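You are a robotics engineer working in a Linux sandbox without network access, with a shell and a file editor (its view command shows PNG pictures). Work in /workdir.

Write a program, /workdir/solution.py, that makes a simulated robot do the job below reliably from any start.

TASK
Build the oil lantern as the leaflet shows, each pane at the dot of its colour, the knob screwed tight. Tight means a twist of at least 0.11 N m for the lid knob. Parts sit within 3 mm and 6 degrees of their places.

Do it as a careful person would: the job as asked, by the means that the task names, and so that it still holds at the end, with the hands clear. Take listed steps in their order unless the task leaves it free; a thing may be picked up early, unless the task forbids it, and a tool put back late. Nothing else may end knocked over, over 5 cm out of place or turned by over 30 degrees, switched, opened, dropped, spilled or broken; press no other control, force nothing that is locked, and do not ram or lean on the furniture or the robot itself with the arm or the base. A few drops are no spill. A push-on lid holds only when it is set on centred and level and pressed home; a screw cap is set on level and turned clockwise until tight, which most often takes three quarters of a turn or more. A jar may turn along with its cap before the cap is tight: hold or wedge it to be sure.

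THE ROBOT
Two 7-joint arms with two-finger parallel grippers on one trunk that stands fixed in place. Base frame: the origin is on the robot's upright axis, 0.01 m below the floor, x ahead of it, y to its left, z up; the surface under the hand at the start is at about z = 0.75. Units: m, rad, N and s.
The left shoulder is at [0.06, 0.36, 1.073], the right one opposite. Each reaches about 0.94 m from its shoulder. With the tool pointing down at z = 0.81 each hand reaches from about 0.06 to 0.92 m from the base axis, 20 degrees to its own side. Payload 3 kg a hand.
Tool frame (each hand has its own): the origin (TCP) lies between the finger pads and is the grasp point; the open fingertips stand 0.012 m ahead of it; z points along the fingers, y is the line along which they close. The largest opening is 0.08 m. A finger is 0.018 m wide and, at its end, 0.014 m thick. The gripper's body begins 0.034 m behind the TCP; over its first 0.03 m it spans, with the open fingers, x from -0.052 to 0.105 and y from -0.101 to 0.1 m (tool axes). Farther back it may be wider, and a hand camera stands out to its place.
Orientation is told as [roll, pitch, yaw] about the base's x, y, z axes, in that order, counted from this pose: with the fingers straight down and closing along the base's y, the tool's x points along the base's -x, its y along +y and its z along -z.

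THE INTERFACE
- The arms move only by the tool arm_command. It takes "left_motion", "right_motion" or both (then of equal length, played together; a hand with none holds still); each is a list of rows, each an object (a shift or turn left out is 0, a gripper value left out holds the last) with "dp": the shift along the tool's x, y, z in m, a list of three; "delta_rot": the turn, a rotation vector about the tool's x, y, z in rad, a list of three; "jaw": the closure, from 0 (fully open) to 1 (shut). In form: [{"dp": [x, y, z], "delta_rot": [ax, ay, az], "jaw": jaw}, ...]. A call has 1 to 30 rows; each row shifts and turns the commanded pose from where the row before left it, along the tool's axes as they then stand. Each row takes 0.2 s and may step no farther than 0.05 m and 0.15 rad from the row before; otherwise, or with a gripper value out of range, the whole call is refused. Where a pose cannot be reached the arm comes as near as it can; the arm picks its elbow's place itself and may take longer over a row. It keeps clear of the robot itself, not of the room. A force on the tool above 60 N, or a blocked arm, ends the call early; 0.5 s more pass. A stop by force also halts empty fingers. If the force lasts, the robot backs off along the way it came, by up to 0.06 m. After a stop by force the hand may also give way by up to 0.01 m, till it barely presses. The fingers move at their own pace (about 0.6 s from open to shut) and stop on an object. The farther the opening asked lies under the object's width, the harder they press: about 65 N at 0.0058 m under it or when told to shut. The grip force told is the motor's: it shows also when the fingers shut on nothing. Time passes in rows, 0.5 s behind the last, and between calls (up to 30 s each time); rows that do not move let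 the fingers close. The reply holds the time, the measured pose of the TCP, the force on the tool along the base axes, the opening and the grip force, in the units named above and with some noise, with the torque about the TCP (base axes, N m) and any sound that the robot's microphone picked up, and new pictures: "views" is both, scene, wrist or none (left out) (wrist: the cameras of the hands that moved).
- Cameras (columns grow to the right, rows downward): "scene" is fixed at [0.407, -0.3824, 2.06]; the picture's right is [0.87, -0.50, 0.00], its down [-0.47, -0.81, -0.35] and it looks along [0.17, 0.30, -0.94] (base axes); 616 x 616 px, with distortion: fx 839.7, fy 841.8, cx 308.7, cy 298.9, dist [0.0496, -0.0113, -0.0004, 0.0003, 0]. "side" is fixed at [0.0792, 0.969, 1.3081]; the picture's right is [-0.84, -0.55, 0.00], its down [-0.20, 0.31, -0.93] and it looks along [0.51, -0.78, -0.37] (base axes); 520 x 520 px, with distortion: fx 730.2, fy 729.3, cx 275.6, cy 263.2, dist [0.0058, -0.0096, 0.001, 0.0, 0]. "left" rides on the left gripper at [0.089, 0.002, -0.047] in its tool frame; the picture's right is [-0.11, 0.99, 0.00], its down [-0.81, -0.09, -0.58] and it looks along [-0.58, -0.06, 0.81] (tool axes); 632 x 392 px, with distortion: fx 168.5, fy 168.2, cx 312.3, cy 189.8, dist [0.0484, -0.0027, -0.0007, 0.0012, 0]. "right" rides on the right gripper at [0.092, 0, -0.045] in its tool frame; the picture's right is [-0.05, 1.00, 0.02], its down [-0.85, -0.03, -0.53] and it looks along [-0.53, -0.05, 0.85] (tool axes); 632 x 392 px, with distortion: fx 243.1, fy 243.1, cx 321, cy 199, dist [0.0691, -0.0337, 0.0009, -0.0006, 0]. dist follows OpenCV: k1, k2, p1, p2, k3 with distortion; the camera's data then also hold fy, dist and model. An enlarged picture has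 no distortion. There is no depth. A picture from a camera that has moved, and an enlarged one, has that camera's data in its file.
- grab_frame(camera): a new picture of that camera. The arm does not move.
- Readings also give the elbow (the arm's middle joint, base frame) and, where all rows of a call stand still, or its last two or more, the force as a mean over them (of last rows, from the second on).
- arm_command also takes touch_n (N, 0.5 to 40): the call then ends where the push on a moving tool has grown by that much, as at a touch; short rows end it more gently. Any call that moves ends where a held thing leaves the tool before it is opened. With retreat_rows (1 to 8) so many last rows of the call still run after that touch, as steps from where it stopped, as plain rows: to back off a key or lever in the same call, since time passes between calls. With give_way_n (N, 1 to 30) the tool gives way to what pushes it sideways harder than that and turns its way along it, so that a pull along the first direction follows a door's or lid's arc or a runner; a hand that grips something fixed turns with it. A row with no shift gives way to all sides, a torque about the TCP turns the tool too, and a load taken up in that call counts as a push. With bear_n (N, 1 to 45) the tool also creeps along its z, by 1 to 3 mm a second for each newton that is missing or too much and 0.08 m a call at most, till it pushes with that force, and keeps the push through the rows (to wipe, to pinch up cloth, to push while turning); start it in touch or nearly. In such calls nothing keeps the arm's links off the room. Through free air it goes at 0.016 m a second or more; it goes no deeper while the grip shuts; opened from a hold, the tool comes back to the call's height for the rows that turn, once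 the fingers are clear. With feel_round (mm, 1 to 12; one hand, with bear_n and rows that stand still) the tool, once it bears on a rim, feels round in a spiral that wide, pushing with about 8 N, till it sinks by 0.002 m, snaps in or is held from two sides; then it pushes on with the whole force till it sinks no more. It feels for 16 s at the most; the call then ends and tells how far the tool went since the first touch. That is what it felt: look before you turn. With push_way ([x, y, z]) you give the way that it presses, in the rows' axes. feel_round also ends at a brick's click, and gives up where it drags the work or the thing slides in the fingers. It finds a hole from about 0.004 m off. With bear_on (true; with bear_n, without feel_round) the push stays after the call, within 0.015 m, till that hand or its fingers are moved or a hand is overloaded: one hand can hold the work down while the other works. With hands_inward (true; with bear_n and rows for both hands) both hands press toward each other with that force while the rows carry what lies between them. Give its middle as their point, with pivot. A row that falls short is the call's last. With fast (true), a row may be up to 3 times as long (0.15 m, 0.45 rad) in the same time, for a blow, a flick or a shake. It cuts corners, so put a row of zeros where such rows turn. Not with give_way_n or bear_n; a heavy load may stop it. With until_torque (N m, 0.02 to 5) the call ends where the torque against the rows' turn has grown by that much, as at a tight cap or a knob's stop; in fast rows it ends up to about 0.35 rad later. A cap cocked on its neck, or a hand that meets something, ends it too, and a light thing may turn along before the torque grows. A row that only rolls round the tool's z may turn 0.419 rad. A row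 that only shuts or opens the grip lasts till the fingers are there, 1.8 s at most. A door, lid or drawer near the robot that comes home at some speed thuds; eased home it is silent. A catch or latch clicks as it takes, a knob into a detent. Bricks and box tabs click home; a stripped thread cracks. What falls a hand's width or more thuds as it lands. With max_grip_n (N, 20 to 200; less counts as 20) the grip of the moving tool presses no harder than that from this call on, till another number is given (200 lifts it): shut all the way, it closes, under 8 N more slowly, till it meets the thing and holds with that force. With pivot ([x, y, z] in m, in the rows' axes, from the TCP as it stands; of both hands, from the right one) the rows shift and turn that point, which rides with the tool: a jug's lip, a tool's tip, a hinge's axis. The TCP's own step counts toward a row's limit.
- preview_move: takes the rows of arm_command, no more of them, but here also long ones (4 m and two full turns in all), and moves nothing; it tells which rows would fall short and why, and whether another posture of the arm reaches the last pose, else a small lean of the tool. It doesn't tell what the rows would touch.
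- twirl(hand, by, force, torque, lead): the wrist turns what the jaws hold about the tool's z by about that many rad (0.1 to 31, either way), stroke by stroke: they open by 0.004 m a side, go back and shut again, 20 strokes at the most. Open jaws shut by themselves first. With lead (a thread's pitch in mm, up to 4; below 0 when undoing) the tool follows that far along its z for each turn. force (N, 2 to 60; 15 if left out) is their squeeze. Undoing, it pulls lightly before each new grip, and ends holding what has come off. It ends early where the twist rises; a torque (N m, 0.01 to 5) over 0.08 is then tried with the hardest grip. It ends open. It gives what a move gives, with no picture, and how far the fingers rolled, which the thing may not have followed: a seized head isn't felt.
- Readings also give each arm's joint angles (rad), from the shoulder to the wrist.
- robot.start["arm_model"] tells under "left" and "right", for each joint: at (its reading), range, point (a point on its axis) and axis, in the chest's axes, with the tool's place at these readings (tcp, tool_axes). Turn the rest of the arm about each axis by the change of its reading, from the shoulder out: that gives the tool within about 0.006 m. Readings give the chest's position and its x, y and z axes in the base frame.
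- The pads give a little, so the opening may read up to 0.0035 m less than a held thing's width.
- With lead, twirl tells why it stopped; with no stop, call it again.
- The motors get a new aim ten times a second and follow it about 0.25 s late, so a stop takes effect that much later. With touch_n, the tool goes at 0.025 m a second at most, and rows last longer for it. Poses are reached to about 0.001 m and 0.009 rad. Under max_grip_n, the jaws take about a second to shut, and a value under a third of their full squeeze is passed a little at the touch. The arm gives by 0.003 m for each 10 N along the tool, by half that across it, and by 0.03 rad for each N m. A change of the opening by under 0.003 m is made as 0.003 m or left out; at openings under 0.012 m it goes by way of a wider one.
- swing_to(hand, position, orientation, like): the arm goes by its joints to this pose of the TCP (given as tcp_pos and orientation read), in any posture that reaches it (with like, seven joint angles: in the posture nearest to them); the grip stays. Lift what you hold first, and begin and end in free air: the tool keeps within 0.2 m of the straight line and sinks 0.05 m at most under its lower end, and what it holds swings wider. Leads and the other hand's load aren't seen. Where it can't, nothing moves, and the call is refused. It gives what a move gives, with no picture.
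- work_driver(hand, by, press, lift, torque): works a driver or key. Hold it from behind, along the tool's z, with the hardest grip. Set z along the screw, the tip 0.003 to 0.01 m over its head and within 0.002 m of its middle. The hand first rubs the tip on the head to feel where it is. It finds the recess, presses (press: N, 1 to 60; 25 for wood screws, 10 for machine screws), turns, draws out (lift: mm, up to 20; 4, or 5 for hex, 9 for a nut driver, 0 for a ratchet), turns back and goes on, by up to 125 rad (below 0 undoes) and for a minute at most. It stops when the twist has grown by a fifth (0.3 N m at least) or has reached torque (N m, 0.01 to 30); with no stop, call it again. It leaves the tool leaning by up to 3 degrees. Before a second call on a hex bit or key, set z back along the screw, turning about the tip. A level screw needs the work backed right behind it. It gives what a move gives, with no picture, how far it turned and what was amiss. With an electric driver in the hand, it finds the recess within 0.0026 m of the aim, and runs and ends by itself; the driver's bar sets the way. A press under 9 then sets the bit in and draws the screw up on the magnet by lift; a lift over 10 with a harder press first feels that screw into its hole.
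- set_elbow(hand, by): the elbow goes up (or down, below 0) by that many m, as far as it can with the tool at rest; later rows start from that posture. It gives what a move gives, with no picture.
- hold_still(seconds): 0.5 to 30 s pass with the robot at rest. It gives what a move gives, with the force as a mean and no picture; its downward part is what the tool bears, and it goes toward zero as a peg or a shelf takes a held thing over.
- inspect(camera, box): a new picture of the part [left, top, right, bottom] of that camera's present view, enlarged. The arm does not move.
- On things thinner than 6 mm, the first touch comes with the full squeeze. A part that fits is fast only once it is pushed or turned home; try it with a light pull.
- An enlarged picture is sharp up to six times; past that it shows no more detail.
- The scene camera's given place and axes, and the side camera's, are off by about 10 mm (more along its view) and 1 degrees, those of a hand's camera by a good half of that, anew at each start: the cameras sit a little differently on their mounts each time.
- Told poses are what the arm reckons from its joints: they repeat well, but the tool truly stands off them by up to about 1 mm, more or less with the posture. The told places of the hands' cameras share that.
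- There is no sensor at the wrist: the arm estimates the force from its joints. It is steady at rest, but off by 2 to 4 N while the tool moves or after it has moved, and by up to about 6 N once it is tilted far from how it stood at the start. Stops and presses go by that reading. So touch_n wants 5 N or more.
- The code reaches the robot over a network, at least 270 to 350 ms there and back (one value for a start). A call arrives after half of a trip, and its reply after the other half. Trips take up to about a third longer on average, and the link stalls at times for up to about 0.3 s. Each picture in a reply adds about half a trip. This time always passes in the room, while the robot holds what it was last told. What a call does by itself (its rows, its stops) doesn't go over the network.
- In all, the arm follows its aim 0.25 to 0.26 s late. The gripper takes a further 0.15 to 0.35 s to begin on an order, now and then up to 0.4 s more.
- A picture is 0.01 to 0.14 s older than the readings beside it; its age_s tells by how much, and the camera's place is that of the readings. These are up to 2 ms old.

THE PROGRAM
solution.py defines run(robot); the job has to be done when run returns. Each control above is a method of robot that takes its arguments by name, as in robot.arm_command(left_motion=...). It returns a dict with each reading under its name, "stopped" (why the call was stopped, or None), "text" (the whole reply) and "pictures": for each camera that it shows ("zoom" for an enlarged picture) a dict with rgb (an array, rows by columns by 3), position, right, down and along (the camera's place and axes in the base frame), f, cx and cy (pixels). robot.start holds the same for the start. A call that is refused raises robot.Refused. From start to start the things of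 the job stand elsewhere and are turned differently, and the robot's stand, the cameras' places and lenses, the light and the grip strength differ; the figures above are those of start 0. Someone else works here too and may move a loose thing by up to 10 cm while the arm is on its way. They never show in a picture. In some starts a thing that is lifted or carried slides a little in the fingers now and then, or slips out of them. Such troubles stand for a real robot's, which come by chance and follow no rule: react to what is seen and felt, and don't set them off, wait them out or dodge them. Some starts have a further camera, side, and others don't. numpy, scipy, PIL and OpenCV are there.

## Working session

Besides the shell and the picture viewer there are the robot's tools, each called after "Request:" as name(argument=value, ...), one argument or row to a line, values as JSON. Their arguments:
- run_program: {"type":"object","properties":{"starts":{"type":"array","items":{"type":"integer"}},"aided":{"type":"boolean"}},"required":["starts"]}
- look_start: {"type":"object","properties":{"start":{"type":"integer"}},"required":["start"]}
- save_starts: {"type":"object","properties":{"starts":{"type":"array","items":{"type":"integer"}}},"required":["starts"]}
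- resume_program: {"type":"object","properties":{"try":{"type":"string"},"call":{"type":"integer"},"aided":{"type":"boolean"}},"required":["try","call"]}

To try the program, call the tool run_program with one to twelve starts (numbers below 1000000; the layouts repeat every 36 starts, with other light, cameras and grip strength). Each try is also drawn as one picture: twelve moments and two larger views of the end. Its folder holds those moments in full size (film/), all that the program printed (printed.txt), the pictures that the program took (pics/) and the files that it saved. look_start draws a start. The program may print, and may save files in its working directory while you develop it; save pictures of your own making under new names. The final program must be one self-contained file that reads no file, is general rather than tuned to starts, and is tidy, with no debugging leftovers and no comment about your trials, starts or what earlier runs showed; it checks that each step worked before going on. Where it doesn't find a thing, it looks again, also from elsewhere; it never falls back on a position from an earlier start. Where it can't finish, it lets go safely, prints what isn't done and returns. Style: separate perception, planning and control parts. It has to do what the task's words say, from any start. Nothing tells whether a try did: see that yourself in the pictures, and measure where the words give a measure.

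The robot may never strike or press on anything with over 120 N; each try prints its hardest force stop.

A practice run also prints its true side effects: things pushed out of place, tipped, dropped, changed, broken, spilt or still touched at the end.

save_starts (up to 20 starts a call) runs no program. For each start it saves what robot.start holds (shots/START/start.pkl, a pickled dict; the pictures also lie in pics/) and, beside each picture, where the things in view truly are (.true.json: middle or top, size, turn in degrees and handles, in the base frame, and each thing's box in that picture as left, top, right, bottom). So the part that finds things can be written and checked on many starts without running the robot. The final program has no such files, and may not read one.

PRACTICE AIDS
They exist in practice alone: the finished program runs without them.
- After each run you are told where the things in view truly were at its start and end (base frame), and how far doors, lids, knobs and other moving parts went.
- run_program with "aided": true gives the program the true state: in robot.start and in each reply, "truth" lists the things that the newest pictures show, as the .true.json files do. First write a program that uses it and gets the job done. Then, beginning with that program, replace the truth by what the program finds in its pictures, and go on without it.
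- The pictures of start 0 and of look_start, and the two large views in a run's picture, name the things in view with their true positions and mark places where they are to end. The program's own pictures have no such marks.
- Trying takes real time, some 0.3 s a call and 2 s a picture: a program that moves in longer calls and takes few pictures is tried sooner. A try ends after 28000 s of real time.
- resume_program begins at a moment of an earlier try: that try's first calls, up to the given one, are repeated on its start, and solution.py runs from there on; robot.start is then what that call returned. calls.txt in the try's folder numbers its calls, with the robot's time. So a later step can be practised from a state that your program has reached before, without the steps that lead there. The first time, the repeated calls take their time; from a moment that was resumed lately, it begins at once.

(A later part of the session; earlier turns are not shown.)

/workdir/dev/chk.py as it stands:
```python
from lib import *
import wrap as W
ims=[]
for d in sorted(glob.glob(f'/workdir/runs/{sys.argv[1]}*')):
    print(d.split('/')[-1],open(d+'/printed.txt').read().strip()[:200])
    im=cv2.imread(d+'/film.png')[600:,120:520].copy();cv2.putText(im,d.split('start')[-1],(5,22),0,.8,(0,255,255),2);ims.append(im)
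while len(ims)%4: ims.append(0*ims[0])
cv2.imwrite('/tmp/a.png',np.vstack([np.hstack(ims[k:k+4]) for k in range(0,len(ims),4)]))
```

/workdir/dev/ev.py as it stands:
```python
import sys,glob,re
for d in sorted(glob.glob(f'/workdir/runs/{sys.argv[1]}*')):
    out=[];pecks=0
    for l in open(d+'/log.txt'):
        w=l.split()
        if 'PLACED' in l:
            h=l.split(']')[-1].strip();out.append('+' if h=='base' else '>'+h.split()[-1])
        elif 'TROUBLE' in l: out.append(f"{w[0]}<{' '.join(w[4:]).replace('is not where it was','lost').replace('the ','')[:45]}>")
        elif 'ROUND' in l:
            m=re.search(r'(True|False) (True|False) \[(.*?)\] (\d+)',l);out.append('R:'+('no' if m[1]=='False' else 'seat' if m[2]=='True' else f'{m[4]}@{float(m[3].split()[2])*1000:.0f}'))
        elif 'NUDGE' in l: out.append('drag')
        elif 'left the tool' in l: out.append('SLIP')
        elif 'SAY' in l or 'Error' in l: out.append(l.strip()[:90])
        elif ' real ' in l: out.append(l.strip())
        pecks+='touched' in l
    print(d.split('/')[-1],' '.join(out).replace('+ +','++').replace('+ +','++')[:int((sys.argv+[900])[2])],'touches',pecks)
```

Request:
run_program(
  starts=[165,167,164,166,168,169,146,149,150,152,157,159],
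)

```text
start 165: the program ran to its end; ended at 1410 s after 803 calls; force stops 0; side effects: none; picture: runs/052_start165/film.png
truly, at the start (base frame, m): grooved post middle [0.578, 0.271, 0.81], turned 72.0 degrees; grooved post middle [0.594, 0.224, 0.81], turned -120.0 degrees; grooved post middle [0.623, 0.286, 0.81], turned -47.0 degrees; grooved post middle [0.639, 0.239, 0.81], turned 14.0 degrees; grooved post middle [0.668, 0.302, 0.81], turned -120.0 degrees; grooved post middle [0.684, 0.254, 0.81], turned 159.0 degrees; red pane middle [0.515, -0.107, 0.794], turned 72.0 degrees; orange pane middle [0.613, -0.14, 0.794], turned -108.0 degrees; yellow pane middle [0.58, -0.129, 0.794], turned -108.0 degrees; green pane middle [0.483, -0.096, 0.794], turned -108.0 degrees; blue pane middle [0.645, -0.151, 0.794], turned 72.0 degrees; purple pane middle [0.548, -0.118, 0.794], turned -108.0 degrees; drip dish middle [0.881, -0.229, 0.757], turned -179.0 degrees; candle cup middle [0.401, 0.26, 0.76], turned -82.0 degrees; votive candle middle [0.454, 0.124, 0.766], turned 87.0 degrees; lantern crown middle [0.55, -0.251, 0.754], turned 86.0 degrees
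truly, at the end (base frame, m): grooved post middle [0.745, 0.013, 0.806], turned 16.0 degrees; grooved post middle [0.731, -0.044, 0.806], turned -164.0 degrees; grooved post middle [0.674, -0.06, 0.806], turned 16.0 degrees; grooved post middle [0.631, -0.019, 0.806], turned -44.0 degrees; grooved post middle [0.703, 0.055, 0.806], turned -44.0 degrees; grooved post middle [0.646, 0.039, 0.806], turned 136.0 degrees; red pane middle [0.653, -0.04, 0.805], turned 136.0 degrees; orange pane middle [0.702, -0.052, 0.805], turned -164.0 degrees; yellow pane middle [0.738, -0.015, 0.805], turned -104.0 degrees; green pane middle [0.724, 0.034, 0.805], turned -44.0 degrees; blue pane middle [0.675, 0.047, 0.805], turned 16.0 degrees; purple pane middle [0.638, 0.01, 0.805], turned -104.0 degrees; drip dish middle [0.688, -0.003, 0.768], turned -118.0 degrees; candle cup middle [0.688, -0.003, 0.776], turned -36.0 degrees; votive candle middle [0.688, -0.003, 0.785], turned 103.0 degrees; lantern crown middle [0.689, -0.003, 0.852], turned 76.0 degrees

start 167: the program ran to its end; ended at 1895 s after 816 calls; force stops 0; side effects: sv sage cork was pushed out of place; picture: runs/052_start167/film.png
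truly, at the start (base frame, m): grooved post middle [0.568, 0.137, 0.794], turned -71.0 degrees; grooved post middle [0.568, 0.084, 0.794], turned -167.0 degrees; grooved post middle [0.618, 0.136, 0.794], turned 17.0 degrees; grooved post middle [0.618, 0.085, 0.794], turned 156.0 degrees; grooved post middle [0.668, 0.137, 0.794], turned 38.0 degrees; grooved post middle [0.668, 0.084, 0.794], turned 52.0 degrees; red pane middle [0.712, -0.189, 0.777], turned 101.0 degrees; orange pane middle [0.783, -0.175, 0.777], turned 101.0 degrees; yellow pane middle [0.748, -0.182, 0.777], turned -79.0 degrees; green pane middle [0.819, -0.169, 0.777], turned -79.0 degrees; blue pane middle [0.854, -0.162, 0.777], turned 101.0 degrees; purple pane middle [0.677, -0.195, 0.777], turned 101.0 degrees; drip dish middle [0.742, 0.31, 0.738], turned -64.0 degrees; candle cup middle [0.837, 0.055, 0.742], turned -98.0 degrees; votive candle middle [0.494, 0.057, 0.748], turned 38.0 degrees; lantern crown middle [0.547, -0.357, 0.736], turned 124.0 degrees
truly, at the end (base frame, m): grooved post middle [0.776, -0.065, 0.79], turned -139.0 degrees; grooved post middle [0.765, -0.003, 0.79], turned 161.0 degrees; grooved post middle [0.706, 0.017, 0.79], turned -20.0 degrees; grooved post middle [0.729, -0.105, 0.79], turned 161.0 degrees; grooved post middle [0.658, -0.023, 0.79], turned 41.0 degrees; grooved post middle [0.67, -0.084, 0.79], turned -20.0 degrees; red pane middle [0.665, -0.053, 0.789], turned 101.0 degrees; orange pane middle [0.699, -0.095, 0.789], turned -20.0 degrees; yellow pane middle [0.752, -0.085, 0.789], turned -139.0 degrees; green pane middle [0.771, -0.035, 0.789], turned -80.0 degrees; blue pane middle [0.735, 0.007, 0.789], turned 161.0 degrees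; purple pane middle [0.682, -0.003, 0.789], turned 41.0 degrees; drip dish middle [0.718, -0.043, 0.75], turned -143.0 degrees; candle cup middle [0.717, -0.043, 0.758], turned 168.0 degrees; votive candle middle [0.716, -0.043, 0.768], turned -56.0 degrees; lantern crown middle [0.718, -0.044, 0.839], turned -140.0 degrees

start 164: the program ran to its end; ended at 1389 s after 775 calls; force stops 0; side effects: none; picture: runs/052_start164/film.png
truly, at the start (base frame, m): grooved post middle [0.631, 0.215, 0.811], turned 75.0 degrees; grooved post middle [0.651, 0.168, 0.811], turned -87.0 degrees; grooved post middle [0.675, 0.234, 0.811], turned 36.0 degrees; grooved post middle [0.695, 0.187, 0.811], turned 48.0 degrees; grooved post middle [0.72, 0.253, 0.811], turned -151.0 degrees; grooved post middle [0.74, 0.207, 0.811], turned -55.0 degrees; red pane middle [0.767, -0.194, 0.795], turned -87.0 degrees; orange pane middle [0.871, -0.188, 0.795], turned -87.0 degrees; yellow pane middle [0.802, -0.192, 0.795], turned 93.0 degrees; green pane middle [0.732, -0.196, 0.795], turned 93.0 degrees; blue pane middle [0.697, -0.198, 0.795], turned -87.0 degrees; purple pane middle [0.836, -0.19, 0.795], turned -87.0 degrees; drip dish middle [0.556, -0.209, 0.757], turned -78.0 degrees; candle cup middle [0.714, 0.378, 0.761], turned 140.0 degrees; votive candle middle [0.518, 0.292, 0.766], turned 60.0 degrees; lantern crown middle [0.495, -0.095, 0.755], turned 105.0 degrees
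truly, at the end (base frame, m): grooved post middle [0.798, 0.058, 0.807], turned 60.0 degrees; grooved post middle [0.799, -0.045, 0.807], turned -60.0 degrees; grooved post middle [0.739, -0.046, 0.807], turned 120.0 degrees; grooved post middle [0.738, 0.058, 0.807], turned 0.0 degrees; grooved post middle [0.828, 0.007, 0.807], turned 0.0 degrees; grooved post middle [0.709, 0.006, 0.807], turned 60.0 degrees; red pane middle [0.723, 0.033, 0.806], turned -119.0 degrees; orange pane middle [0.723, -0.019, 0.806], turned -60.0 degrees; yellow pane middle [0.768, -0.045, 0.806], turned 0.0 degrees; green pane middle [0.814, -0.02, 0.806], turned 60.0 degrees; blue pane middle [0.814, 0.032, 0.806], turned -60.0 degrees; purple pane middle [0.769, 0.058, 0.806], turned -180.0 degrees; drip dish middle [0.768, 0.007, 0.769], turned -78.0 degrees; candle cup middle [0.769, 0.006, 0.776], turned 155.0 degrees; votive candle middle [0.768, 0.006, 0.786], turned 75.0 degrees; lantern crown middle [0.768, 0.006, 0.854], turned -180.0 degrees

start 166: the program ran to its end; ended at 1360 s after 749 calls; force stops 0; side effects: none; picture: runs/052_start166/film.png
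truly, at the start (base frame, m): grooved post middle [0.668, 0.11, 0.806], turned 89.0 degrees; grooved post middle [0.667, 0.056, 0.806], turned -87.0 degrees; grooved post middle [0.72, 0.109, 0.806], turned 140.0 degrees; grooved post middle [0.719, 0.055, 0.806], turned 150.0 degrees; grooved post middle [0.771, 0.107, 0.806], turned -126.0 degrees; grooved post middle [0.77, 0.054, 0.806], turned -112.0 degrees; red pane middle [0.716, -0.267, 0.788], turned 71.0 degrees; orange pane middle [0.646, -0.242, 0.788], turned 71.0 degrees; yellow pane middle [0.681, -0.254, 0.788], turned 72.0 degrees; green pane middle [0.786, -0.291, 0.788], turned -109.0 degrees; blue pane middle [0.751, -0.279, 0.788], turned -109.0 degrees; purple pane middle [0.611, -0.23, 0.788], turned 71.0 degrees; drip dish middle [0.607, -0.015, 0.748], turned 79.0 degrees; candle cup middle [0.904, 0.123, 0.752], turned -97.0 degrees; votive candle middle [0.518, -0.09, 0.758], turned -136.0 degrees; lantern crown middle [0.534, -0.409, 0.745], turned 10.0 degrees
truly, at the end (base frame, m): grooved post middle [0.805, -0.061, 0.802], turned 148.0 degrees; grooved post middle [0.802, -0.125, 0.802], turned -33.0 degrees; grooved post middle [0.746, -0.155, 0.802], turned 148.0 degrees; grooved post middle [0.75, -0.027, 0.802], turned -152.0 degrees; grooved post middle [0.694, -0.057, 0.802], turned -92.0 degrees; grooved post middle [0.692, -0.121, 0.802], turned -153.0 degrees; red pane middle [0.692, -0.089, 0.8], turned 88.0 degrees; orange pane middle [0.719, -0.139, 0.8], turned 148.0 degrees; yellow pane middle [0.774, -0.139, 0.8], turned 28.0 degrees; green pane middle [0.803, -0.093, 0.8], turned -92.0 degrees; blue pane middle [0.778, -0.044, 0.8], turned -32.0 degrees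; purple pane middle [0.722, -0.042, 0.8], turned 28.0 degrees; drip dish middle [0.747, -0.091, 0.76], turned 150.0 degrees; candle cup middle [0.747, -0.092, 0.769], turned -68.0 degrees; votive candle middle [0.747, -0.092, 0.778], turned -93.0 degrees; lantern crown middle [0.749, -0.091, 0.851], turned 88.0 degrees

start 168: the program ran to its end; ended at 1523 s after 837 calls; force stops 0; side effects: none; picture: runs/052_start168/film.png
truly, at the start (base frame, m): grooved post middle [0.599, 0.225, 0.796], turned -94.0 degrees; grooved post middle [0.597, 0.171, 0.796], turned 98.0 degrees; grooved post middle [0.651, 0.222, 0.796], turned -175.0 degrees; grooved post middle [0.649, 0.169, 0.796], turned 123.0 degrees; grooved post middle [0.702, 0.22, 0.796], turned 98.0 degrees; grooved post middle [0.7, 0.167, 0.796], turned -130.0 degrees; red pane middle [0.487, -0.137, 0.779], turned -90.0 degrees; orange pane middle [0.524, -0.136, 0.779], turned -90.0 degrees; yellow pane middle [0.598, -0.136, 0.779], turned 90.0 degrees; green pane middle [0.561, -0.136, 0.779], turned 90.0 degrees; blue pane middle [0.672, -0.135, 0.779], turned 90.0 degrees; purple pane middle [0.635, -0.136, 0.779], turned 90.0 degrees; drip dish middle [0.519, 0.172, 0.739], turned -94.0 degrees; candle cup middle [0.717, 0.321, 0.743], turned -19.0 degrees; votive candle middle [0.626, 0.403, 0.748], turned 88.0 degrees; lantern crown middle [0.603, -0.308, 0.736], turned -80.0 degrees
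truly, at the end (base frame, m): grooved post middle [0.71, 0.075, 0.792], turned 168.0 degrees; grooved post middle [0.73, 0.014, 0.792], turned 108.0 degrees; grooved post middle [0.648, 0.088, 0.792], turned 108.0 degrees; grooved post middle [0.688, -0.033, 0.792], turned 168.0 degrees; grooved post middle [0.625, -0.02, 0.792], turned 108.0 degrees; grooved post middle [0.605, 0.041, 0.792], turned -72.0 degrees; red pane middle [0.615, 0.01, 0.791], turned -72.0 degrees; orange pane middle [0.656, -0.026, 0.791], turned -12.0 degrees; yellow pane middle [0.709, -0.01, 0.791], turned 48.0 degrees; green pane middle [0.72, 0.044, 0.791], turned 108.0 degrees; blue pane middle [0.679, 0.081, 0.791], turned 168.0 degrees; purple pane middle [0.627, 0.064, 0.791], turned 48.0 degrees; drip dish middle [0.667, 0.028, 0.751], turned -151.0 degrees; candle cup middle [0.668, 0.028, 0.759], turned 15.0 degrees; votive candle middle [0.667, 0.029, 0.769], turned 77.0 degrees; lantern crown middle [0.668, 0.027, 0.842], turned 48.0 degrees

start 169: the program ran to its end; ended at 1319 s after 732 calls; force stops 0; side effects: none; picture: runs/052_start169/film.png
truly, at the start (base frame, m): grooved post middle [0.618, 0.223, 0.797], turned -173.0 degrees; grooved post middle [0.623, 0.173, 0.797], turned -46.0 degrees; grooved post middle [0.667, 0.228, 0.797], turned 99.0 degrees; grooved post middle [0.672, 0.178, 0.797], turned -53.0 degrees; grooved post middle [0.715, 0.233, 0.797], turned -144.0 degrees; grooved post middle [0.72, 0.182, 0.797], turned -118.0 degrees; red pane middle [0.612, -0.138, 0.78], turned -121.0 degrees; orange pane middle [0.732, -0.21, 0.78], turned 59.0 degrees; yellow pane middle [0.762, -0.228, 0.78], turned 59.0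 degrees; green pane middle [0.672, -0.174, 0.78], turned 59.0 degrees; blue pane middle [0.702, -0.192, 0.78], turned -121.0 degrees; purple pane middle [0.642, -0.156, 0.78], turned 59.0 degrees; drip dish middle [0.788, 0.11, 0.743], turned 57.0 degrees; candle cup middle [0.789, 0.253, 0.746], turned -144.0 degrees; votive candle middle [0.801, -0.401, 0.752], turned 88.0 degrees; lantern crown middle [0.469, -0.19, 0.74], turned -175.0 degrees
truly, at the end (base frame, m): grooved post middle [0.731, 0.004, 0.793], turned 125.0 degrees; grooved post middle [0.705, -0.051, 0.793], turned -177.0 degrees; grooved post middle [0.637, 0.049, 0.793], turned 125.0 degrees; grooved post middle [0.611, -0.006, 0.793], turned 65.0 degrees; grooved post middle [0.697, 0.053, 0.793], turned -55.0 degrees; grooved post middle [0.646, -0.055, 0.793], turned -115.0 degrees; red pane middle [0.624, 0.022, 0.792], turned -115.0 degrees; orange pane middle [0.628, -0.031, 0.792], turned 125.0 degrees; yellow pane middle [0.675, -0.053, 0.792], turned 5.0 degrees; green pane middle [0.719, -0.024, 0.792], turned 64.0 degrees; blue pane middle [0.715, 0.028, 0.792], turned -56.0 degrees; purple pane middle [0.667, 0.051, 0.792], turned 4.0 degrees; drip dish middle [0.67, -0.001, 0.754], turned 92.0 degrees; candle cup middle [0.67, -0.001, 0.762], turned -80.0 degrees; votive candle middle [0.67, -0.001, 0.771], turned -177.0 degrees; lantern crown middle [0.672, -0.001, 0.84], turned -175.0 degrees

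start 146: the program ran to its end; ended at 1365 s after 774 calls; force stops 0; side effects: none; picture: runs/052_start146/film.png
truly, at the start (base frame, m): grooved post middle [0.72, -0.208, 0.804], turned 21.0 degrees; grooved post middle [0.721, -0.157, 0.804], turned -11.0 degrees; grooved post middle [0.67, -0.207, 0.804], turned -68.0 degrees; grooved post middle [0.672, -0.156, 0.804], turned -172.0 degrees; grooved post middle [0.622, -0.206, 0.804], turned -71.0 degrees; grooved post middle [0.623, -0.155, 0.804], turned -77.0 degrees; red pane middle [0.612, 0.208, 0.788], turned 79.0 degrees; orange pane middle [0.647, 0.201, 0.788], turned 79.0 degrees; yellow pane middle [0.681, 0.194, 0.788], turned -101.0 degrees; green pane middle [0.508, 0.228, 0.788], turned 79.0 degrees; blue pane middle [0.578, 0.215, 0.788], turned -101.0 degrees; purple pane middle [0.543, 0.221, 0.788], turned 79.0 degrees; drip dish middle [0.587, 0.398, 0.749], turned -1.0 degrees; candle cup middle [0.574, 0.3, 0.753], turned 1.0 degrees; votive candle middle [0.379, 0.103, 0.759], turned 67.0 degrees; lantern crown middle [0.387, -0.338, 0.747], turned 34.0 degrees
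truly, at the end (base frame, m): grooved post middle [0.653, -0.042, 0.8], turned -69.0 degrees; grooved post middle [0.611, 0.073, 0.8], turned 111.0 degrees; grooved post middle [0.593, -0.031, 0.8], turned -131.0 degrees; grooved post middle [0.572, 0.026, 0.8], turned 50.0 degrees; grooved post middle [0.692, 0.005, 0.8], turned -9.0 degrees; grooved post middle [0.671, 0.062, 0.8], turned 51.0 degrees; red pane middle [0.583, -0.002, 0.799], turned 110.0 degrees; orange pane middle [0.623, -0.037, 0.799], turned 170.0 degrees; yellow pane middle [0.673, -0.019, 0.799], turned -130.0 degrees; green pane middle [0.682, 0.033, 0.799], turned 110.0 degrees; blue pane middle [0.642, 0.068, 0.799], turned -10.0 degrees; purple pane middle [0.592, 0.05, 0.799], turned 50.0 degrees; drip dish middle [0.632, 0.016, 0.761], turned 50.0 degrees; candle cup middle [0.632, 0.016, 0.769], turned 21.0 degrees; votive candle middle [0.632, 0.015, 0.778], turned -32.0 degrees; lantern crown middle [0.632, 0.015, 0.848], turned 110.0 degrees

start 149: the program ran to its end; ended at 1491 s after 849 calls; force stops 0; side effects: none; picture: runs/052_start149/film.png
truly, at the start (base frame, m): grooved post middle [0.619, -0.127, 0.793], turned 141.0 degrees; grooved post middle [0.615, -0.178, 0.793], turned -93.0 degrees; grooved post middle [0.668, -0.131, 0.793], turned 31.0 degrees; grooved post middle [0.664, -0.181, 0.793], turned -108.0 degrees; grooved post middle [0.717, -0.134, 0.793], turned 27.0 degrees; grooved post middle [0.713, -0.185, 0.793], turned -62.0 degrees; red pane middle [0.54, 0.189, 0.777], turned 103.0 degrees; orange pane middle [0.642, 0.213, 0.777], turned 103.0 degrees; yellow pane middle [0.608, 0.205, 0.777], turned -77.0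 degrees; green pane middle [0.711, 0.23, 0.777], turned 103.0 degrees; blue pane middle [0.574, 0.197, 0.777], turned -77.0 degrees; purple pane middle [0.677, 0.221, 0.777], turned 103.0 degrees; drip dish middle [0.801, -0.293, 0.739], turned 56.0 degrees; candle cup middle [0.762, 0.258, 0.743], turned 166.0 degrees; votive candle middle [0.707, 0.375, 0.748], turned 167.0 degrees; lantern crown middle [0.558, -0.302, 0.736], turned 128.0 degrees
truly, at the end (base frame, m): grooved post middle [0.701, 0.106, 0.79], turned 164.0 degrees; grooved post middle [0.715, 0.047, 0.79], turned -16.0 degrees; grooved post middle [0.613, 0.021, 0.79], turned 104.0 degrees; grooved post middle [0.642, 0.123, 0.79], turned -16.0 degrees; grooved post middle [0.598, 0.081, 0.79], turned -76.0 degrees; grooved post middle [0.671, 0.005, 0.79], turned -76.0 degrees; red pane middle [0.606, 0.051, 0.789], turned 104.0 degrees; orange pane middle [0.642, 0.013, 0.789], turned 164.0 degrees; yellow pane middle [0.693, 0.026, 0.789], turned -136.0 degrees; green pane middle [0.707, 0.076, 0.789], turned 104.0 degrees; blue pane middle [0.671, 0.115, 0.789], turned -16.0 degrees; purple pane middle [0.62, 0.101, 0.789], turned 44.0 degrees; drip dish middle [0.657, 0.063, 0.75], turned -156.0 degrees; candle cup middle [0.656, 0.062, 0.758], turned -60.0 degrees; votive candle middle [0.656, 0.063, 0.767], turned -165.0 degrees; lantern crown middle [0.657, 0.063, 0.837], turned 164.0 degrees

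start 150: the program ran to its end; ended at 1401 s after 753 calls; force stops 0; side effects: none; picture: runs/052_start150/film.png
truly, at the start (base frame, m): grooved post middle [0.629, 0.063, 0.809], turned 64.0 degrees; grooved post middle [0.623, 0.012, 0.809], turned -99.0 degrees; grooved post middle [0.678, 0.058, 0.809], turned -124.0 degrees; grooved post middle [0.673, 0.007, 0.809], turned 16.0 degrees; grooved post middle [0.727, 0.053, 0.809], turned -78.0 degrees; grooved post middle [0.722, 0.001, 0.809], turned 72.0 degrees; red pane middle [0.509, -0.318, 0.792], turned 97.0 degrees; orange pane middle [0.687, -0.296, 0.792], turned -83.0 degrees; yellow pane middle [0.616, -0.305, 0.792], turned 97.0 degrees; green pane middle [0.58, -0.309, 0.792], turned 97.0 degrees; blue pane middle [0.545, -0.313, 0.792], turned 97.0 degrees; purple pane middle [0.651, -0.3, 0.792], turned -83.0 degrees; drip dish middle [0.866, 0.011, 0.754], turned 29.0 degrees; candle cup middle [0.738, -0.482, 0.758], turned 118.0 degrees; votive candle middle [0.607, 0.121, 0.763], turned 85.0 degrees; lantern crown middle [0.454, -0.466, 0.751], turned -179.0 degrees
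truly, at the end (base frame, m): grooved post middle [0.727, -0.17, 0.805], turned 89.0 degrees; grooved post middle [0.728, -0.109, 0.805], turned -91.0 degrees; grooved post middle [0.675, -0.077, 0.805], turned -151.0 degrees; grooved post middle [0.673, -0.2, 0.805], turned 28.0 degrees; grooved post middle [0.621, -0.107, 0.805], turned 29.0 degrees; grooved post middle [0.62, -0.168, 0.805], turned 89.0 degrees; red pane middle [0.621, -0.137, 0.804], turned 89.0 degrees; orange pane middle [0.647, -0.184, 0.804], turned -31.0 degrees; yellow pane middle [0.7, -0.185, 0.804], turned 29.0 degrees; green pane middle [0.728, -0.14, 0.804], turned 89.0 degrees; blue pane middle [0.702, -0.093, 0.804], turned 149.0 degrees; purple pane middle [0.649, -0.092, 0.804], turned -151.0 degrees; drip dish middle [0.675, -0.138, 0.766], turned 110.0 degrees; candle cup middle [0.674, -0.138, 0.773], turned -123.0 degrees; votive candle middle [0.674, -0.139, 0.783], turned 159.0 degrees; lantern crown middle [0.675, -0.138, 0.853], turned -91.0 degrees

start 152: the program ran to its end; ended at 1368 s after 760 calls; force stops 0; side effects: none; picture: runs/052_start152/film.png
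truly, at the start (base frame, m): grooved post middle [0.445, 0.31, 0.792], turned 122.0 degrees; grooved post middle [0.446, 0.262, 0.792], turned -106.0 degrees; grooved post middle [0.492, 0.311, 0.792], turned 116.0 degrees; grooved post middle [0.492, 0.263, 0.792], turned 176.0 degrees; grooved post middle [0.538, 0.312, 0.792], turned -52.0 degrees; grooved post middle [0.539, 0.264, 0.792], turned -59.0 degrees; red pane middle [0.63, -0.068, 0.776], turned 116.0 degrees; orange pane middle [0.66, -0.053, 0.776], turned 116.0 degrees; yellow pane middle [0.719, -0.024, 0.776], turned 116.0 degrees; green pane middle [0.779, 0.005, 0.776], turned -64.0 degrees; blue pane middle [0.749, -0.009, 0.776], turned 116.0 degrees; purple pane middle [0.689, -0.038, 0.776], turned -64.0 degrees; drip dish middle [0.618, 0.278, 0.74], turned -168.0 degrees; candle cup middle [0.411, 0.135, 0.744], turned 153.0 degrees; votive candle middle [0.653, 0.524, 0.749], turned 177.0 degrees; lantern crown middle [0.533, -0.235, 0.738], turned 28.0 degrees
truly, at the end (base frame, m): grooved post middle [0.737, 0.129, 0.788], turned 146.0 degrees; grooved post middle [0.733, 0.072, 0.788], turned -154.0 degrees; grooved post middle [0.681, 0.047, 0.788], turned 26.0 degrees; grooved post middle [0.633, 0.08, 0.788], turned 86.0 degrees; grooved post middle [0.689, 0.162, 0.788], turned -34.0 degrees; grooved post middle [0.638, 0.137, 0.788], turned -95.0 degrees; red pane middle [0.636, 0.109, 0.787], turned 85.0 degrees; orange pane middle [0.657, 0.064, 0.787], turned 146.0 degrees; yellow pane middle [0.706, 0.06, 0.787], turned 26.0 degrees; green pane middle [0.735, 0.1, 0.787], turned -94.0 degrees; blue pane middle [0.714, 0.146, 0.787], turned 146.0 degrees; purple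 pane middle [0.664, 0.15, 0.787], turned -155.0 degrees; drip dish middle [0.685, 0.105, 0.751], turned -83.0 degrees; candle cup middle [0.686, 0.106, 0.759], turned 149.0 degrees; votive candle middle [0.685, 0.106, 0.768], turned 143.0 degrees; lantern crown middle [0.685, 0.104, 0.833], turned 85.0 degrees

start 157: the program ran to its end; ended at 1613 s after 891 calls; force stops 0; side effects: none; picture: runs/052_start157/film.png
truly, at the start (base frame, m): grooved post middle [0.553, -0.156, 0.812], turned 94.0 degrees; grooved post middle [0.555, -0.207, 0.812], turned 36.0 degrees; grooved post middle [0.602, -0.154, 0.812], turned 57.0 degrees; grooved post middle [0.604, -0.206, 0.812], turned 28.0 degrees; grooved post middle [0.651, -0.153, 0.812], turned -13.0 degrees; grooved post middle [0.653, -0.204, 0.812], turned 21.0 degrees; red pane middle [0.587, 0.19, 0.795], turned 80.0 degrees; orange pane middle [0.552, 0.197, 0.795], turned 80.0 degrees; yellow pane middle [0.691, 0.171, 0.795], turned 80.0 degrees; green pane middle [0.656, 0.178, 0.795], turned -100.0 degrees; blue pane middle [0.621, 0.184, 0.795], turned 80.0 degrees; purple pane middle [0.726, 0.165, 0.795], turned -100.0 degrees; drip dish middle [0.796, -0.367, 0.757], turned 96.0 degrees; candle cup middle [0.722, 0.285, 0.761], turned -32.0 degrees; votive candle middle [0.569, 0.307, 0.766], turned 124.0 degrees; lantern crown middle [0.454, -0.331, 0.754], turned -162.0 degrees
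truly, at the end (base frame, m): grooved post middle [0.694, -0.029, 0.808], turned -10.0 degrees; grooved post middle [0.673, 0.027, 0.808], turned 51.0 degrees; grooved post middle [0.655, -0.077, 0.808], turned 49.0 degrees; grooved post middle [0.612, 0.038, 0.808], turned -9.0 degrees; grooved post middle [0.595, -0.066, 0.808], turned -10.0 degrees; grooved post middle [0.574, -0.009, 0.808], turned -69.0 degrees; red pane middle [0.594, 0.014, 0.807], turned 50.0 degrees; orange pane middle [0.584, -0.038, 0.807], turned 110.0 degrees; yellow pane middle [0.626, -0.071, 0.807], turned 171.0 degrees; green pane middle [0.675, -0.053, 0.807], turned -129.0 degrees; blue pane middle [0.684, -0.001, 0.807], turned 111.0 degrees; purple pane middle [0.643, 0.033, 0.807], turned 171.0 degrees; drip dish middle [0.634, -0.02, 0.769], turned -49.0 degrees; candle cup middle [0.634, -0.019, 0.776], turned -27.0 degrees; votive candle middle [0.634, -0.019, 0.786], turned 130.0 degrees; lantern crown middle [0.634, -0.019, 0.856], turned -130.0 degrees

start 159: the program ran to its end; ended at 1408 s after 822 calls; force stops 0; side effects: none; picture: runs/052_start159/film.png
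truly, at the start (base frame, m): grooved post middle [0.655, 0.312, 0.802], turned -9.0 degrees; grooved post middle [0.666, 0.264, 0.802], turned 173.0 degrees; grooved post middle [0.701, 0.323, 0.802], turned 20.0 degrees; grooved post middle [0.712, 0.274, 0.802], turned -179.0 degrees; grooved post middle [0.748, 0.333, 0.802], turned -130.0 degrees; grooved post middle [0.758, 0.285, 0.802], turned -152.0 degrees; red pane middle [0.775, -0.104, 0.786], turned 78.0 degrees; orange pane middle [0.708, -0.091, 0.786], turned 78.0 degrees; yellow pane middle [0.742, -0.097, 0.786], turned -102.0 degrees; green pane middle [0.842, -0.118, 0.786], turned 78.0 degrees; blue pane middle [0.675, -0.084, 0.786], turned -102.0 degrees; purple pane middle [0.809, -0.111, 0.786], turned 78.0 degrees; drip dish middle [0.626, 0.377, 0.749], turned 69.0 degrees; candle cup middle [0.799, 0.194, 0.752], turned 11.0 degrees; votive candle middle [0.497, 0.161, 0.758], turned -9.0 degrees; lantern crown middle [0.678, -0.3, 0.746], turned -27.0 degrees
truly, at the end (base frame, m): grooved post middle [0.766, 0.107, 0.798], turned -118.0 degrees; grooved post middle [0.738, 0.055, 0.798], turned 62.0 degrees; grooved post middle [0.676, 0.156, 0.798], turned 1.0 degrees; grooved post middle [0.648, 0.104, 0.798], turned -59.0 degrees; grooved post middle [0.735, 0.158, 0.798], turned -58.0 degrees; grooved post middle [0.679, 0.054, 0.798], turned -118.0 degrees; red pane middle [0.663, 0.079, 0.797], turned 122.0 degrees; orange pane middle [0.708, 0.055, 0.797], turned 1.0 degrees; yellow pane middle [0.752, 0.081, 0.797], turned -119.0 degrees; green pane middle [0.751, 0.132, 0.797], turned 122.0 degrees; blue pane middle [0.706, 0.157, 0.797], turned 2.0 degrees; purple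 pane middle [0.662, 0.13, 0.797], turned 61.0 degrees; drip dish middle [0.706, 0.106, 0.76], turned 42.0 degrees; candle cup middle [0.707, 0.106, 0.768], turned -48.0 degrees; votive candle middle [0.706, 0.106, 0.777], turned -22.0 degrees; lantern crown middle [0.707, 0.105, 0.844], turned 61.0 degrees
```

```bash
cd /workdir/dev; python ev.py 052; python chk.py 052
```

```text
052_start146 >table + >dish >cup +++++++++++++ >crown >bowl >lid 774  1365 real 2241 cpu 101 touches 8
052_start149 >table + >dish >cup +++++++++++++ SLIP 568<bowl lost> R:0@731 >crown >bowl >lid 849  1491 real 2579 cpu 111 touches 13
052_start150 + >dish >cup +++++++++++++ >crown >bowl >lid 753  1400 real 2492 cpu 100 touches 13
052_start152 >table + >dish >cup +++++++++++++ >crown >bowl >lid 760  1368 real 2302 cpu 96 touches 17
052_start157 + >dish >cup +++++++++++ SLIP 537<purple pane lost> R:seat ++ >crown 616<lid lost> R:0@749 >bowl >lid 891  1613 real 2810 cpu 177 touches 21
052_start159 + >dish >cup +++++++++++ >rack ++ >crown >bowl >lid 822  1408 real 2958 cpu 85 touches 10
052_start164 + >dish >cup +++++++++++ >rack ++ >crown >bowl >lid 775  1389 real 2544 cpu 110 touches 16
052_start165 + >dish >cup +++++++++++++ >crown >bowl >lid 803  1409 real 2571 cpu 88 touches 11
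052_start166 + >dish >cup +++++++++++++ >crown >bowl >lid 749  1360 real 2440 cpu 103 touches 12
052_start167 + >dish >cup +++++++++++ >rack ++ >crown >bowl 612<knob lost> R:0@735 662<knob does not go in> 684<knob does not go in> 704<knob does not go in> 728<knob does not go in> 750<knob does not go in> 769<knob does not go in> 791<knob does not go in> 791  1803 SAY give up the knob does not go in 811<knob does not go in> 816  1895 real 2517 cpu 98 touches 39
052_start168 + >dish >cup +++++++++++++ >crown >bowl >lid 837  1523 real 2737 cpu 104 touches 26
052_start169 + >dish >cup +++++++++++++ >crown >bowl >lid 732  1319 real 2317 cpu 86 touches 14
052_start146 The lantern is built; the knob took a twist of 0.38 N m.
052_start149 The lantern is built; the knob took a twist of 0.26 N m.
052_start150 The lantern is built; the knob took a twist of 0.28 N m.
052_start152 The lantern is built; the knob took a twist of 0.18 N m.
052_start157 The lantern is built; the knob took a twist of 0.19 N m.
052_start159 The lantern is built; the knob took a twist of 0.23 N m.
052_start164 The lantern is built; the knob took a twist of 0.24 N m.
052_start165 The lantern is built; the knob took a twist of 0.22 N m.
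052_start166 The lantern is built; the knob took a twist of 0.24 N m.
052_start167 Stopped: the knob does not go in. Not done: setting in the knob, tightening the knob.
052_start168 The lantern is built; the knob took a twist of 0.19 N m.
052_start169 The lantern is built; the knob took a twist of 0.26 N m.
```

View /tmp/a.png

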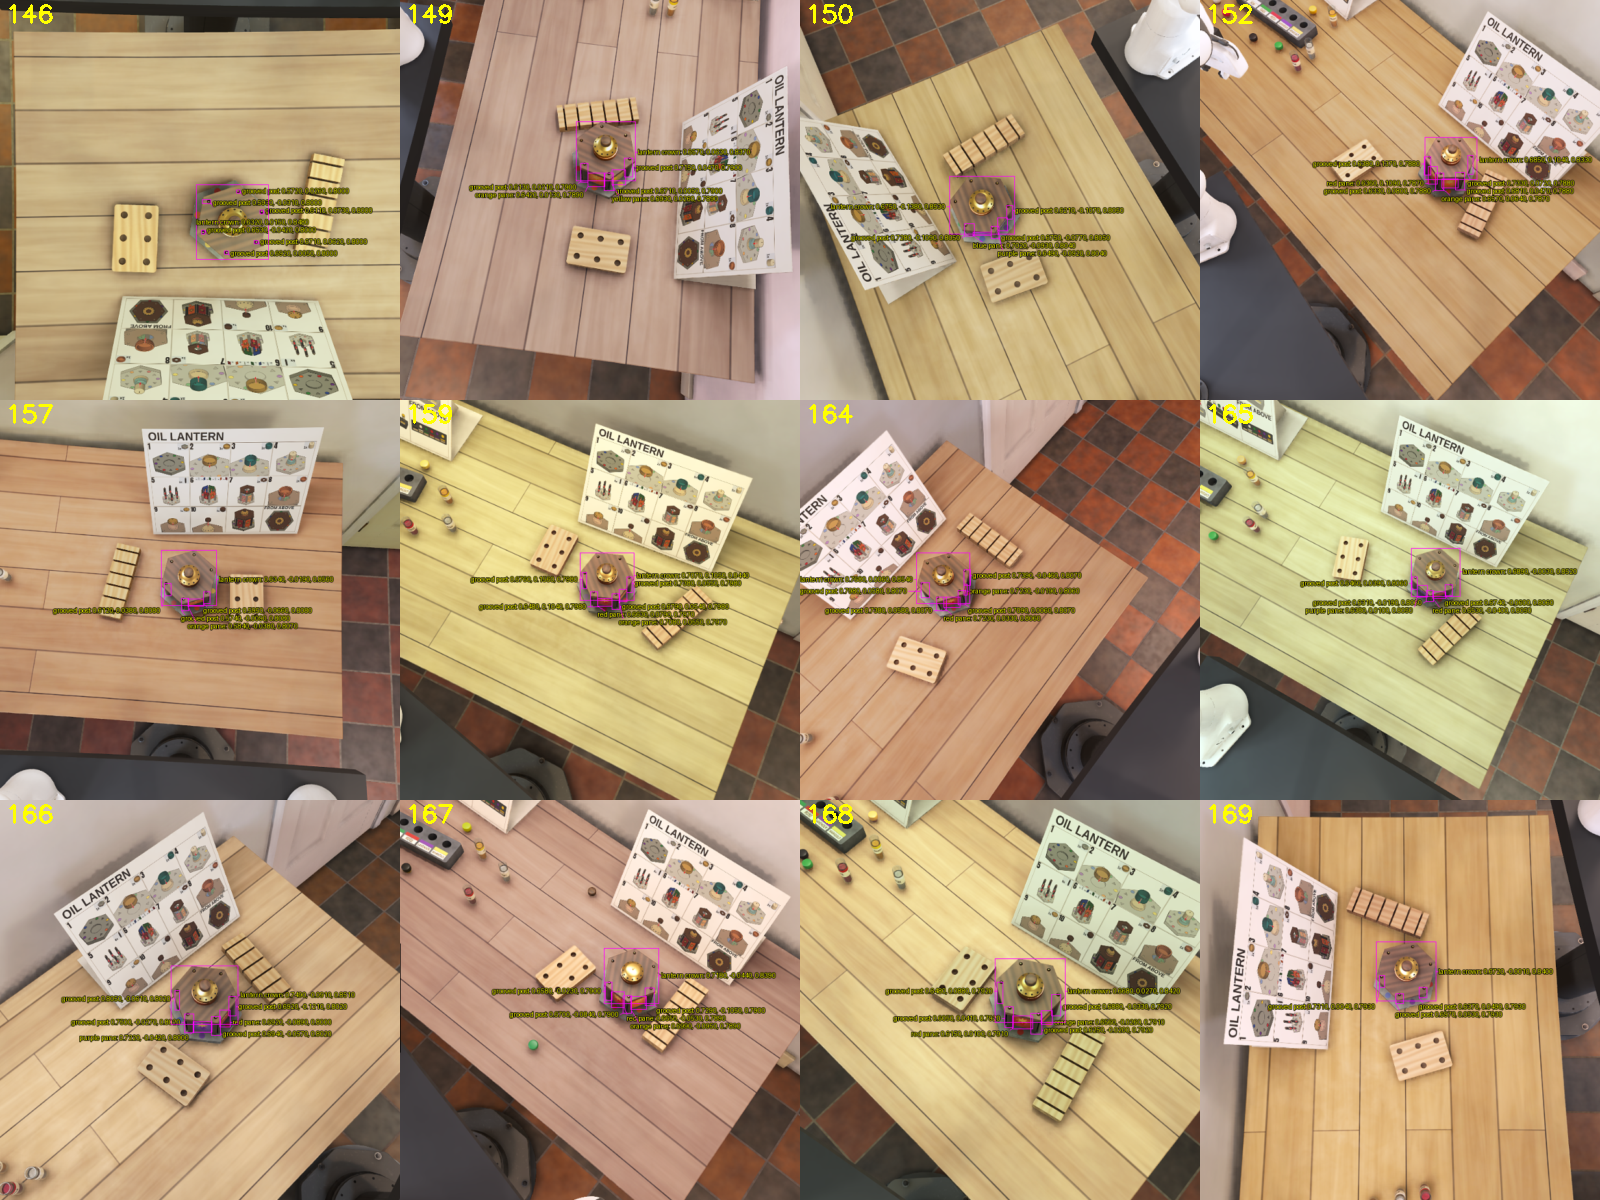

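```bash
cd /workdir/runs/052_start167; grep -n "knob" log.txt | head -40; awk '$1>=605 && $1<=640' log.txt | cut -c1-200 | head -50
```

```text
44: 72   155   #29 see knob 0.75 d[-0.1 -0.3  0. ] r[-0.  0.  0.]  0.1s
509:609  1154 PLAN knob left cost 2.9 w22.8 tilt 0 roll 1.6 at [0.57  0.499 0.731] -> lid 0.1s
510:611  1163   #232 see knob 0.41 d[ 4.6 -8.2  0. ] r[ 0. -0. -0.]  0.1s
511:612  1163   #233 see knob 0.39 d[ 9.2 -7.9  0. ] r[-0.  0.  0.]  0.1s
512:612  1163 TROUBLE advance the knob is not where it was
514:624  1198   #234 side knob 0.77 d[ 0.3 -5.3  4.5] r[1.3 1.  0. ]  4.9s
515:624  1198   #235 side knob 0.77 d[ 0.3 -5.3  4.5] r[1.3 1.  0. ]  4.9s
516:624  1198   #236 side knob 0.77 d[ 0.3 -5.3  4.5] r[1.3 1.  0. ]  4.9s
517:624  1198 ROUND knob True False [0.531 0.577 0.735] 0 [0.17, 0.4, 0.26, 0.29, 0.41, 0.24, 0.25, 0.26, 0.34, 0.77, 0.19, 0.35, 0.2, 0.72, 0.39] 5s
518:624  1198 PLAN knob left cost 4.7 w22.8 tilt 0 roll 1.4 at [0.531 0.577 0.735] -> lid 0.6s
519:626  1206   #237 see knob 0.64 d[-0.2  0.1  0. ] r[-0. -0. -0.]  0.1s
521:628  1212   #238 see knob 0.49 d[ 0.3 -1.2  0.1] r[ 0. -0. -0.]  0.1s
524:631  1218    shut knob 22.9
527:637  1228   #241 held knob 0.49 d[-0.1 -0.2  0.5] r[-0. -0. -0.]  0.2s
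531:641  1232   #244 held knob 0.51 d[-0.1 -0.1  0.1] r[ 0.  0. -0.]  0.2s
539:649  1256   #248 held knob 0.52 d[-0.1 -0.   0.1] r[-0.  0.  0.]  0.2s
546:657  1282   #251 held knob 0.52 d[-0.1 -0.  -0. ] r[0. 0. 0.]  0.2s
551:662  1306 TROUBLE put the knob does not go in
554:665  1312   #252 held knob 0.52 d[0.1 0.5 0.5] r[-0.5  0.3  0. ]  0.2s
556:667  1318   #253 held knob 0.60 d[-0.2  0.2 -0. ] r[-0.  0.  0.]  0.2s
561:674  1343   #254 held knob 0.61 d[-0.1  0.1  0.1] r[-0.  0.  0.]  0.2s
566:680  1367   #255 held knob 0.62 d[-0.   0.1  0.1] r[-0.  0.  0.]  0.2s
571:684  1389 TROUBLE put the knob does not go in
573:686  1393   #256 held knob 0.64 d[-0.   0.   0.1] r[ 0. -0.  0.]  0.2s
575:688  1400   #257 held knob 0.67 d[-0.1  0.   0. ] r[-0.  0.  0.]  0.2s
580:695  1425   #258 held knob 0.66 d[-0.  0.  0.] r[0. 0. 0.]  0.2s
585:700  1447   #259 held knob 0.67 d[-0.  0.  0.] r[ 0.  0. -0.]  0.2s
590:704  1472 TROUBLE put the knob does not go in
592:706  1476   #260 held knob 0.61 d[-0.   0.   0.1] r[-0.  -0.1 -0. ]  0.2s
594:708  1482   #261 held knob 0.66 d[-0.  0. -0.] r[ 0.  0. -0.]  0.2s
599:715  1507   #262 held knob 0.64 d[-0.  -0.   0.1] r[0. 0. 0.]  0.2s
604:722  1532   #263 held knob 0.64 d[-0.  0.  0.] r[0. 0. 0.]  0.2s
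609:728  1556 TROUBLE put the knob does not go in
611:730  1561   #264 held knob 0.66 d[0.  0.  0.1] r[-0.1  0.  -0. ]  0.2s
613:732  1567   #265 held knob 0.63 d[ 0.  0. -0.] r[-0.  0.  0.]  0.2s
618:739  1592   #266 held knob 0.62 d[0. 0. 0.] r[0. 0. 0.]  0.2s
623:745  1615   #267 held knob 0.63 d[0.  0.  0.1] r[-0.  0. -0.]  0.2s
628:750  1639 TROUBLE put the knob does not go in
630:752  1643   #268 held knob 0.67 d[0.  0.  0.1] r[ 0.  0. -0.]  0.2s
632:754  1650   #269 held knob 0.67 d[-0. -0.  0.] r[-0.  0.  0.]  0.2s
605  1151    settle [-0.2  0.3 -0.2] [ 0.1 -0.3  0. ]
608  1154   #230 see base 0.87 d[ 0.   0.  -0.1] r[-0. -0.  0.]  0.1s
609  1154   #231 see lid 0.82 d[-0.8  1.3 -0.4] r[-0.3 -0.3 -0.4]  0.0s
609  1154 PLACED lid [-0.8  1.3 -0.4] bowl
609  1154 ---
609  1154 PLAN knob left cost 2.9 w22.8 tilt 0 roll 1.6 at [0.57  0.499 0.731] -> lid 0.1s
611  1163   #232 see knob 0.41 d[ 4.6 -8.2  0. ] r[ 0. -0. -0.]  0.1s
612  1163   #233 see knob 0.39 d[ 9.2 -7.9  0. ] r[-0.  0.  0.]  0.1s
612  1163 TROUBLE advance the knob is not where it was
612  1163 ---
624  1198   #234 side knob 0.77 d[ 0.3 -5.3  4.5] r[1.3 1.  0. ]  4.9s
624  1198   #235 side knob 0.77 d[ 0.3 -5.3  4.5] r[1.3 1.  0. ]  4.9s
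624  1198   #236 side knob 0.77 d[ 0.3 -5.3  4.5] r[1.3 1.  0. ]  4.9s
624  1198 ROUND knob True False [0.531 0.577 0.735] 0 [0.17, 0.4, 0.26, 0.29, 0.41, 0.24, 0.25, 0.26, 0.34, 0.77, 0.19, 0.35, 0.2, 0.72, 0.39] 5s
624  1198 PLAN knob left cost 4.7 w22.8 tilt 0 roll 1.4 at [0.531 0.577 0.735] -> lid 0.6s
626  1206   #237 see knob 0.64 d[-0.2  0.1  0. ] r[-0. -0. -0.]  0.1s
627  1212    reached [ 0.9 -0.1  0.3] [ 0.   0.  -0.1]
628  1212   #238 see knob 0.49 d[ 0.3 -1.2  0.1] r[ 0. -0. -0.]  0.1s
629  1214    settle [0.8 0.1 0.4] [ 0.1 -0.1 -0.1]
630  1216    reached [0.7 0.2 0.6] [ 0.1 -0.1 -0.1]
631  1218    shut knob 22.9
635  1228   #239 see base 0.76 d[-0.2  0.2 -0. ] r[-0.  -0.  -0.1]  0.1s
636  1228   #240 see lid 0.86 d[ 0.  -0.2 -0. ] r[0.1 0.1 0.1]  0.2s
637  1228   #241 held knob 0.49 d[-0.1 -0.2  0.5] r[-0. -0. -0.]  0.2s
638  1232    reached [-0.4 -0.5 -0.3] [ 0.1  0.2 -0. ]
639  1232   #242 see base 0.80 d[-0.1  0.  -0. ] r[-0. -0.  0.]  0.1s
640  1232   #243 see lid 0.86 d[ 0.  -0.1  0.1] r[-0.1  0.1 -0. ]  0.0s
```

```bash
cd /workdir/runs/052_start167; sed -n 34,50p log.txt | cut -c1-160; cat ../../dev/mont.py; python ../../dev/mont.py /tmp/a.png 4 0.6 ov/29.jpg ov/30.jpg ov/232.jpg ov/233.jpg ov/234.jpg ov/235.jpg ov/236.jpg ov/237.jpg; ls pics | head
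```

```text
 61   155    elbow [-0.1209, -0.296, 1.3369]
 63   155   #20 see base 0.93 d[ 0. -0. -0.] r[0. 0. 0.]  0.1s
 64   155   #21 see crown 0.83 d[-0.1 -1.4  0. ] r[ 0.  -0.  -1.1]  0.1s
 65   155   #22 see post rack 0.73 d[ 0.3  0.5 -0. ] r[0.  0.  0.1]  0.2s
 66   155   #23 see pane rack 0.72 d[-0.1 -1.   0.1] r[ 0.  -0.  -0.5]  0.2s
 67   155   #24 see lid 0.87 d[-0.6 -0.4 -0.1] r[-0.   0.   0.9]  0.1s
 68   155   #25 see cup 0.89 d[ 0.8 -0.9 -0. ] r[0. 0. 0.]  0.1s
 69   155   #26 see bowl 0.84 d[ 0.5 -1.3 -0.1] r[-0.  0.  0.]  0.1s
 70   155   #27 see dish 0.86 d[ 1.8 -0.2 -0. ] r[-0.  0.  0.]  0.1s
 71   155   #28 see candle 0.98 d[ 0.1 -2.3 -0.1] r[0. 0. 0.]  0.1s
 72   155   #29 see knob 0.75 d[-0.1 -0.3  0. ] r[-0.  0.  0.]  0.1s
 72   155 ---
 78   198   #30 clutter 890
 78   198   #31 clutter 254
 78   198   #32 clutter 919
 78   198 ---
 80   203   #33 see pane rack 0.70 d[-0.   0.4  0.6] r[ 0.  -0.   0.1]  0.2s
import sys,cv2,numpy as np
def mont(files,out,cols=3,scale=1.0,labels=None):
    ims=[cv2.imread(f) if isinstance(f,str) else f for f in files]
    h=max(i.shape[0] for i in ims);w=max(i.shape[1] for i in ims)
    rows=(len(ims)+cols-1)//cols
    M=np.zeros((rows*h,cols*w,3),np.uint8)
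    for k,i in enumerate(ims):
        i=i.copy()
        l=labels[k] if labels else (files[k][-40:] if isinstance(files[k],str) else str(k))
        cv2.putText(i,l,(3,14),0,0.5,(0,0,0),3);cv2.putText(i,l,(3,14),0,0.5,(0,255,255),1)
        M[k//cols*h:k//cols*h+i.shape[0],k%cols*w:k%cols*w+i.shape[1]]=i
    if scale!=1: M=cv2.resize(M,None,fx=scale,fy=scale,interpolation=cv2.INTER_AREA if scale<1 else cv2.INTER_CUBIC)
    cv2.imwrite(out,M)
if __name__=='__main__':
    mont(sys.argv[4:],sys.argv[1],int(sys.argv[2]),float(sys.argv[3]))
000_left.json
000_left.png
000_right.json
000_right.png
000_scene.json
000_scene.png
000_side.json
000_side.png
007_scene.json
007_scene.png
```

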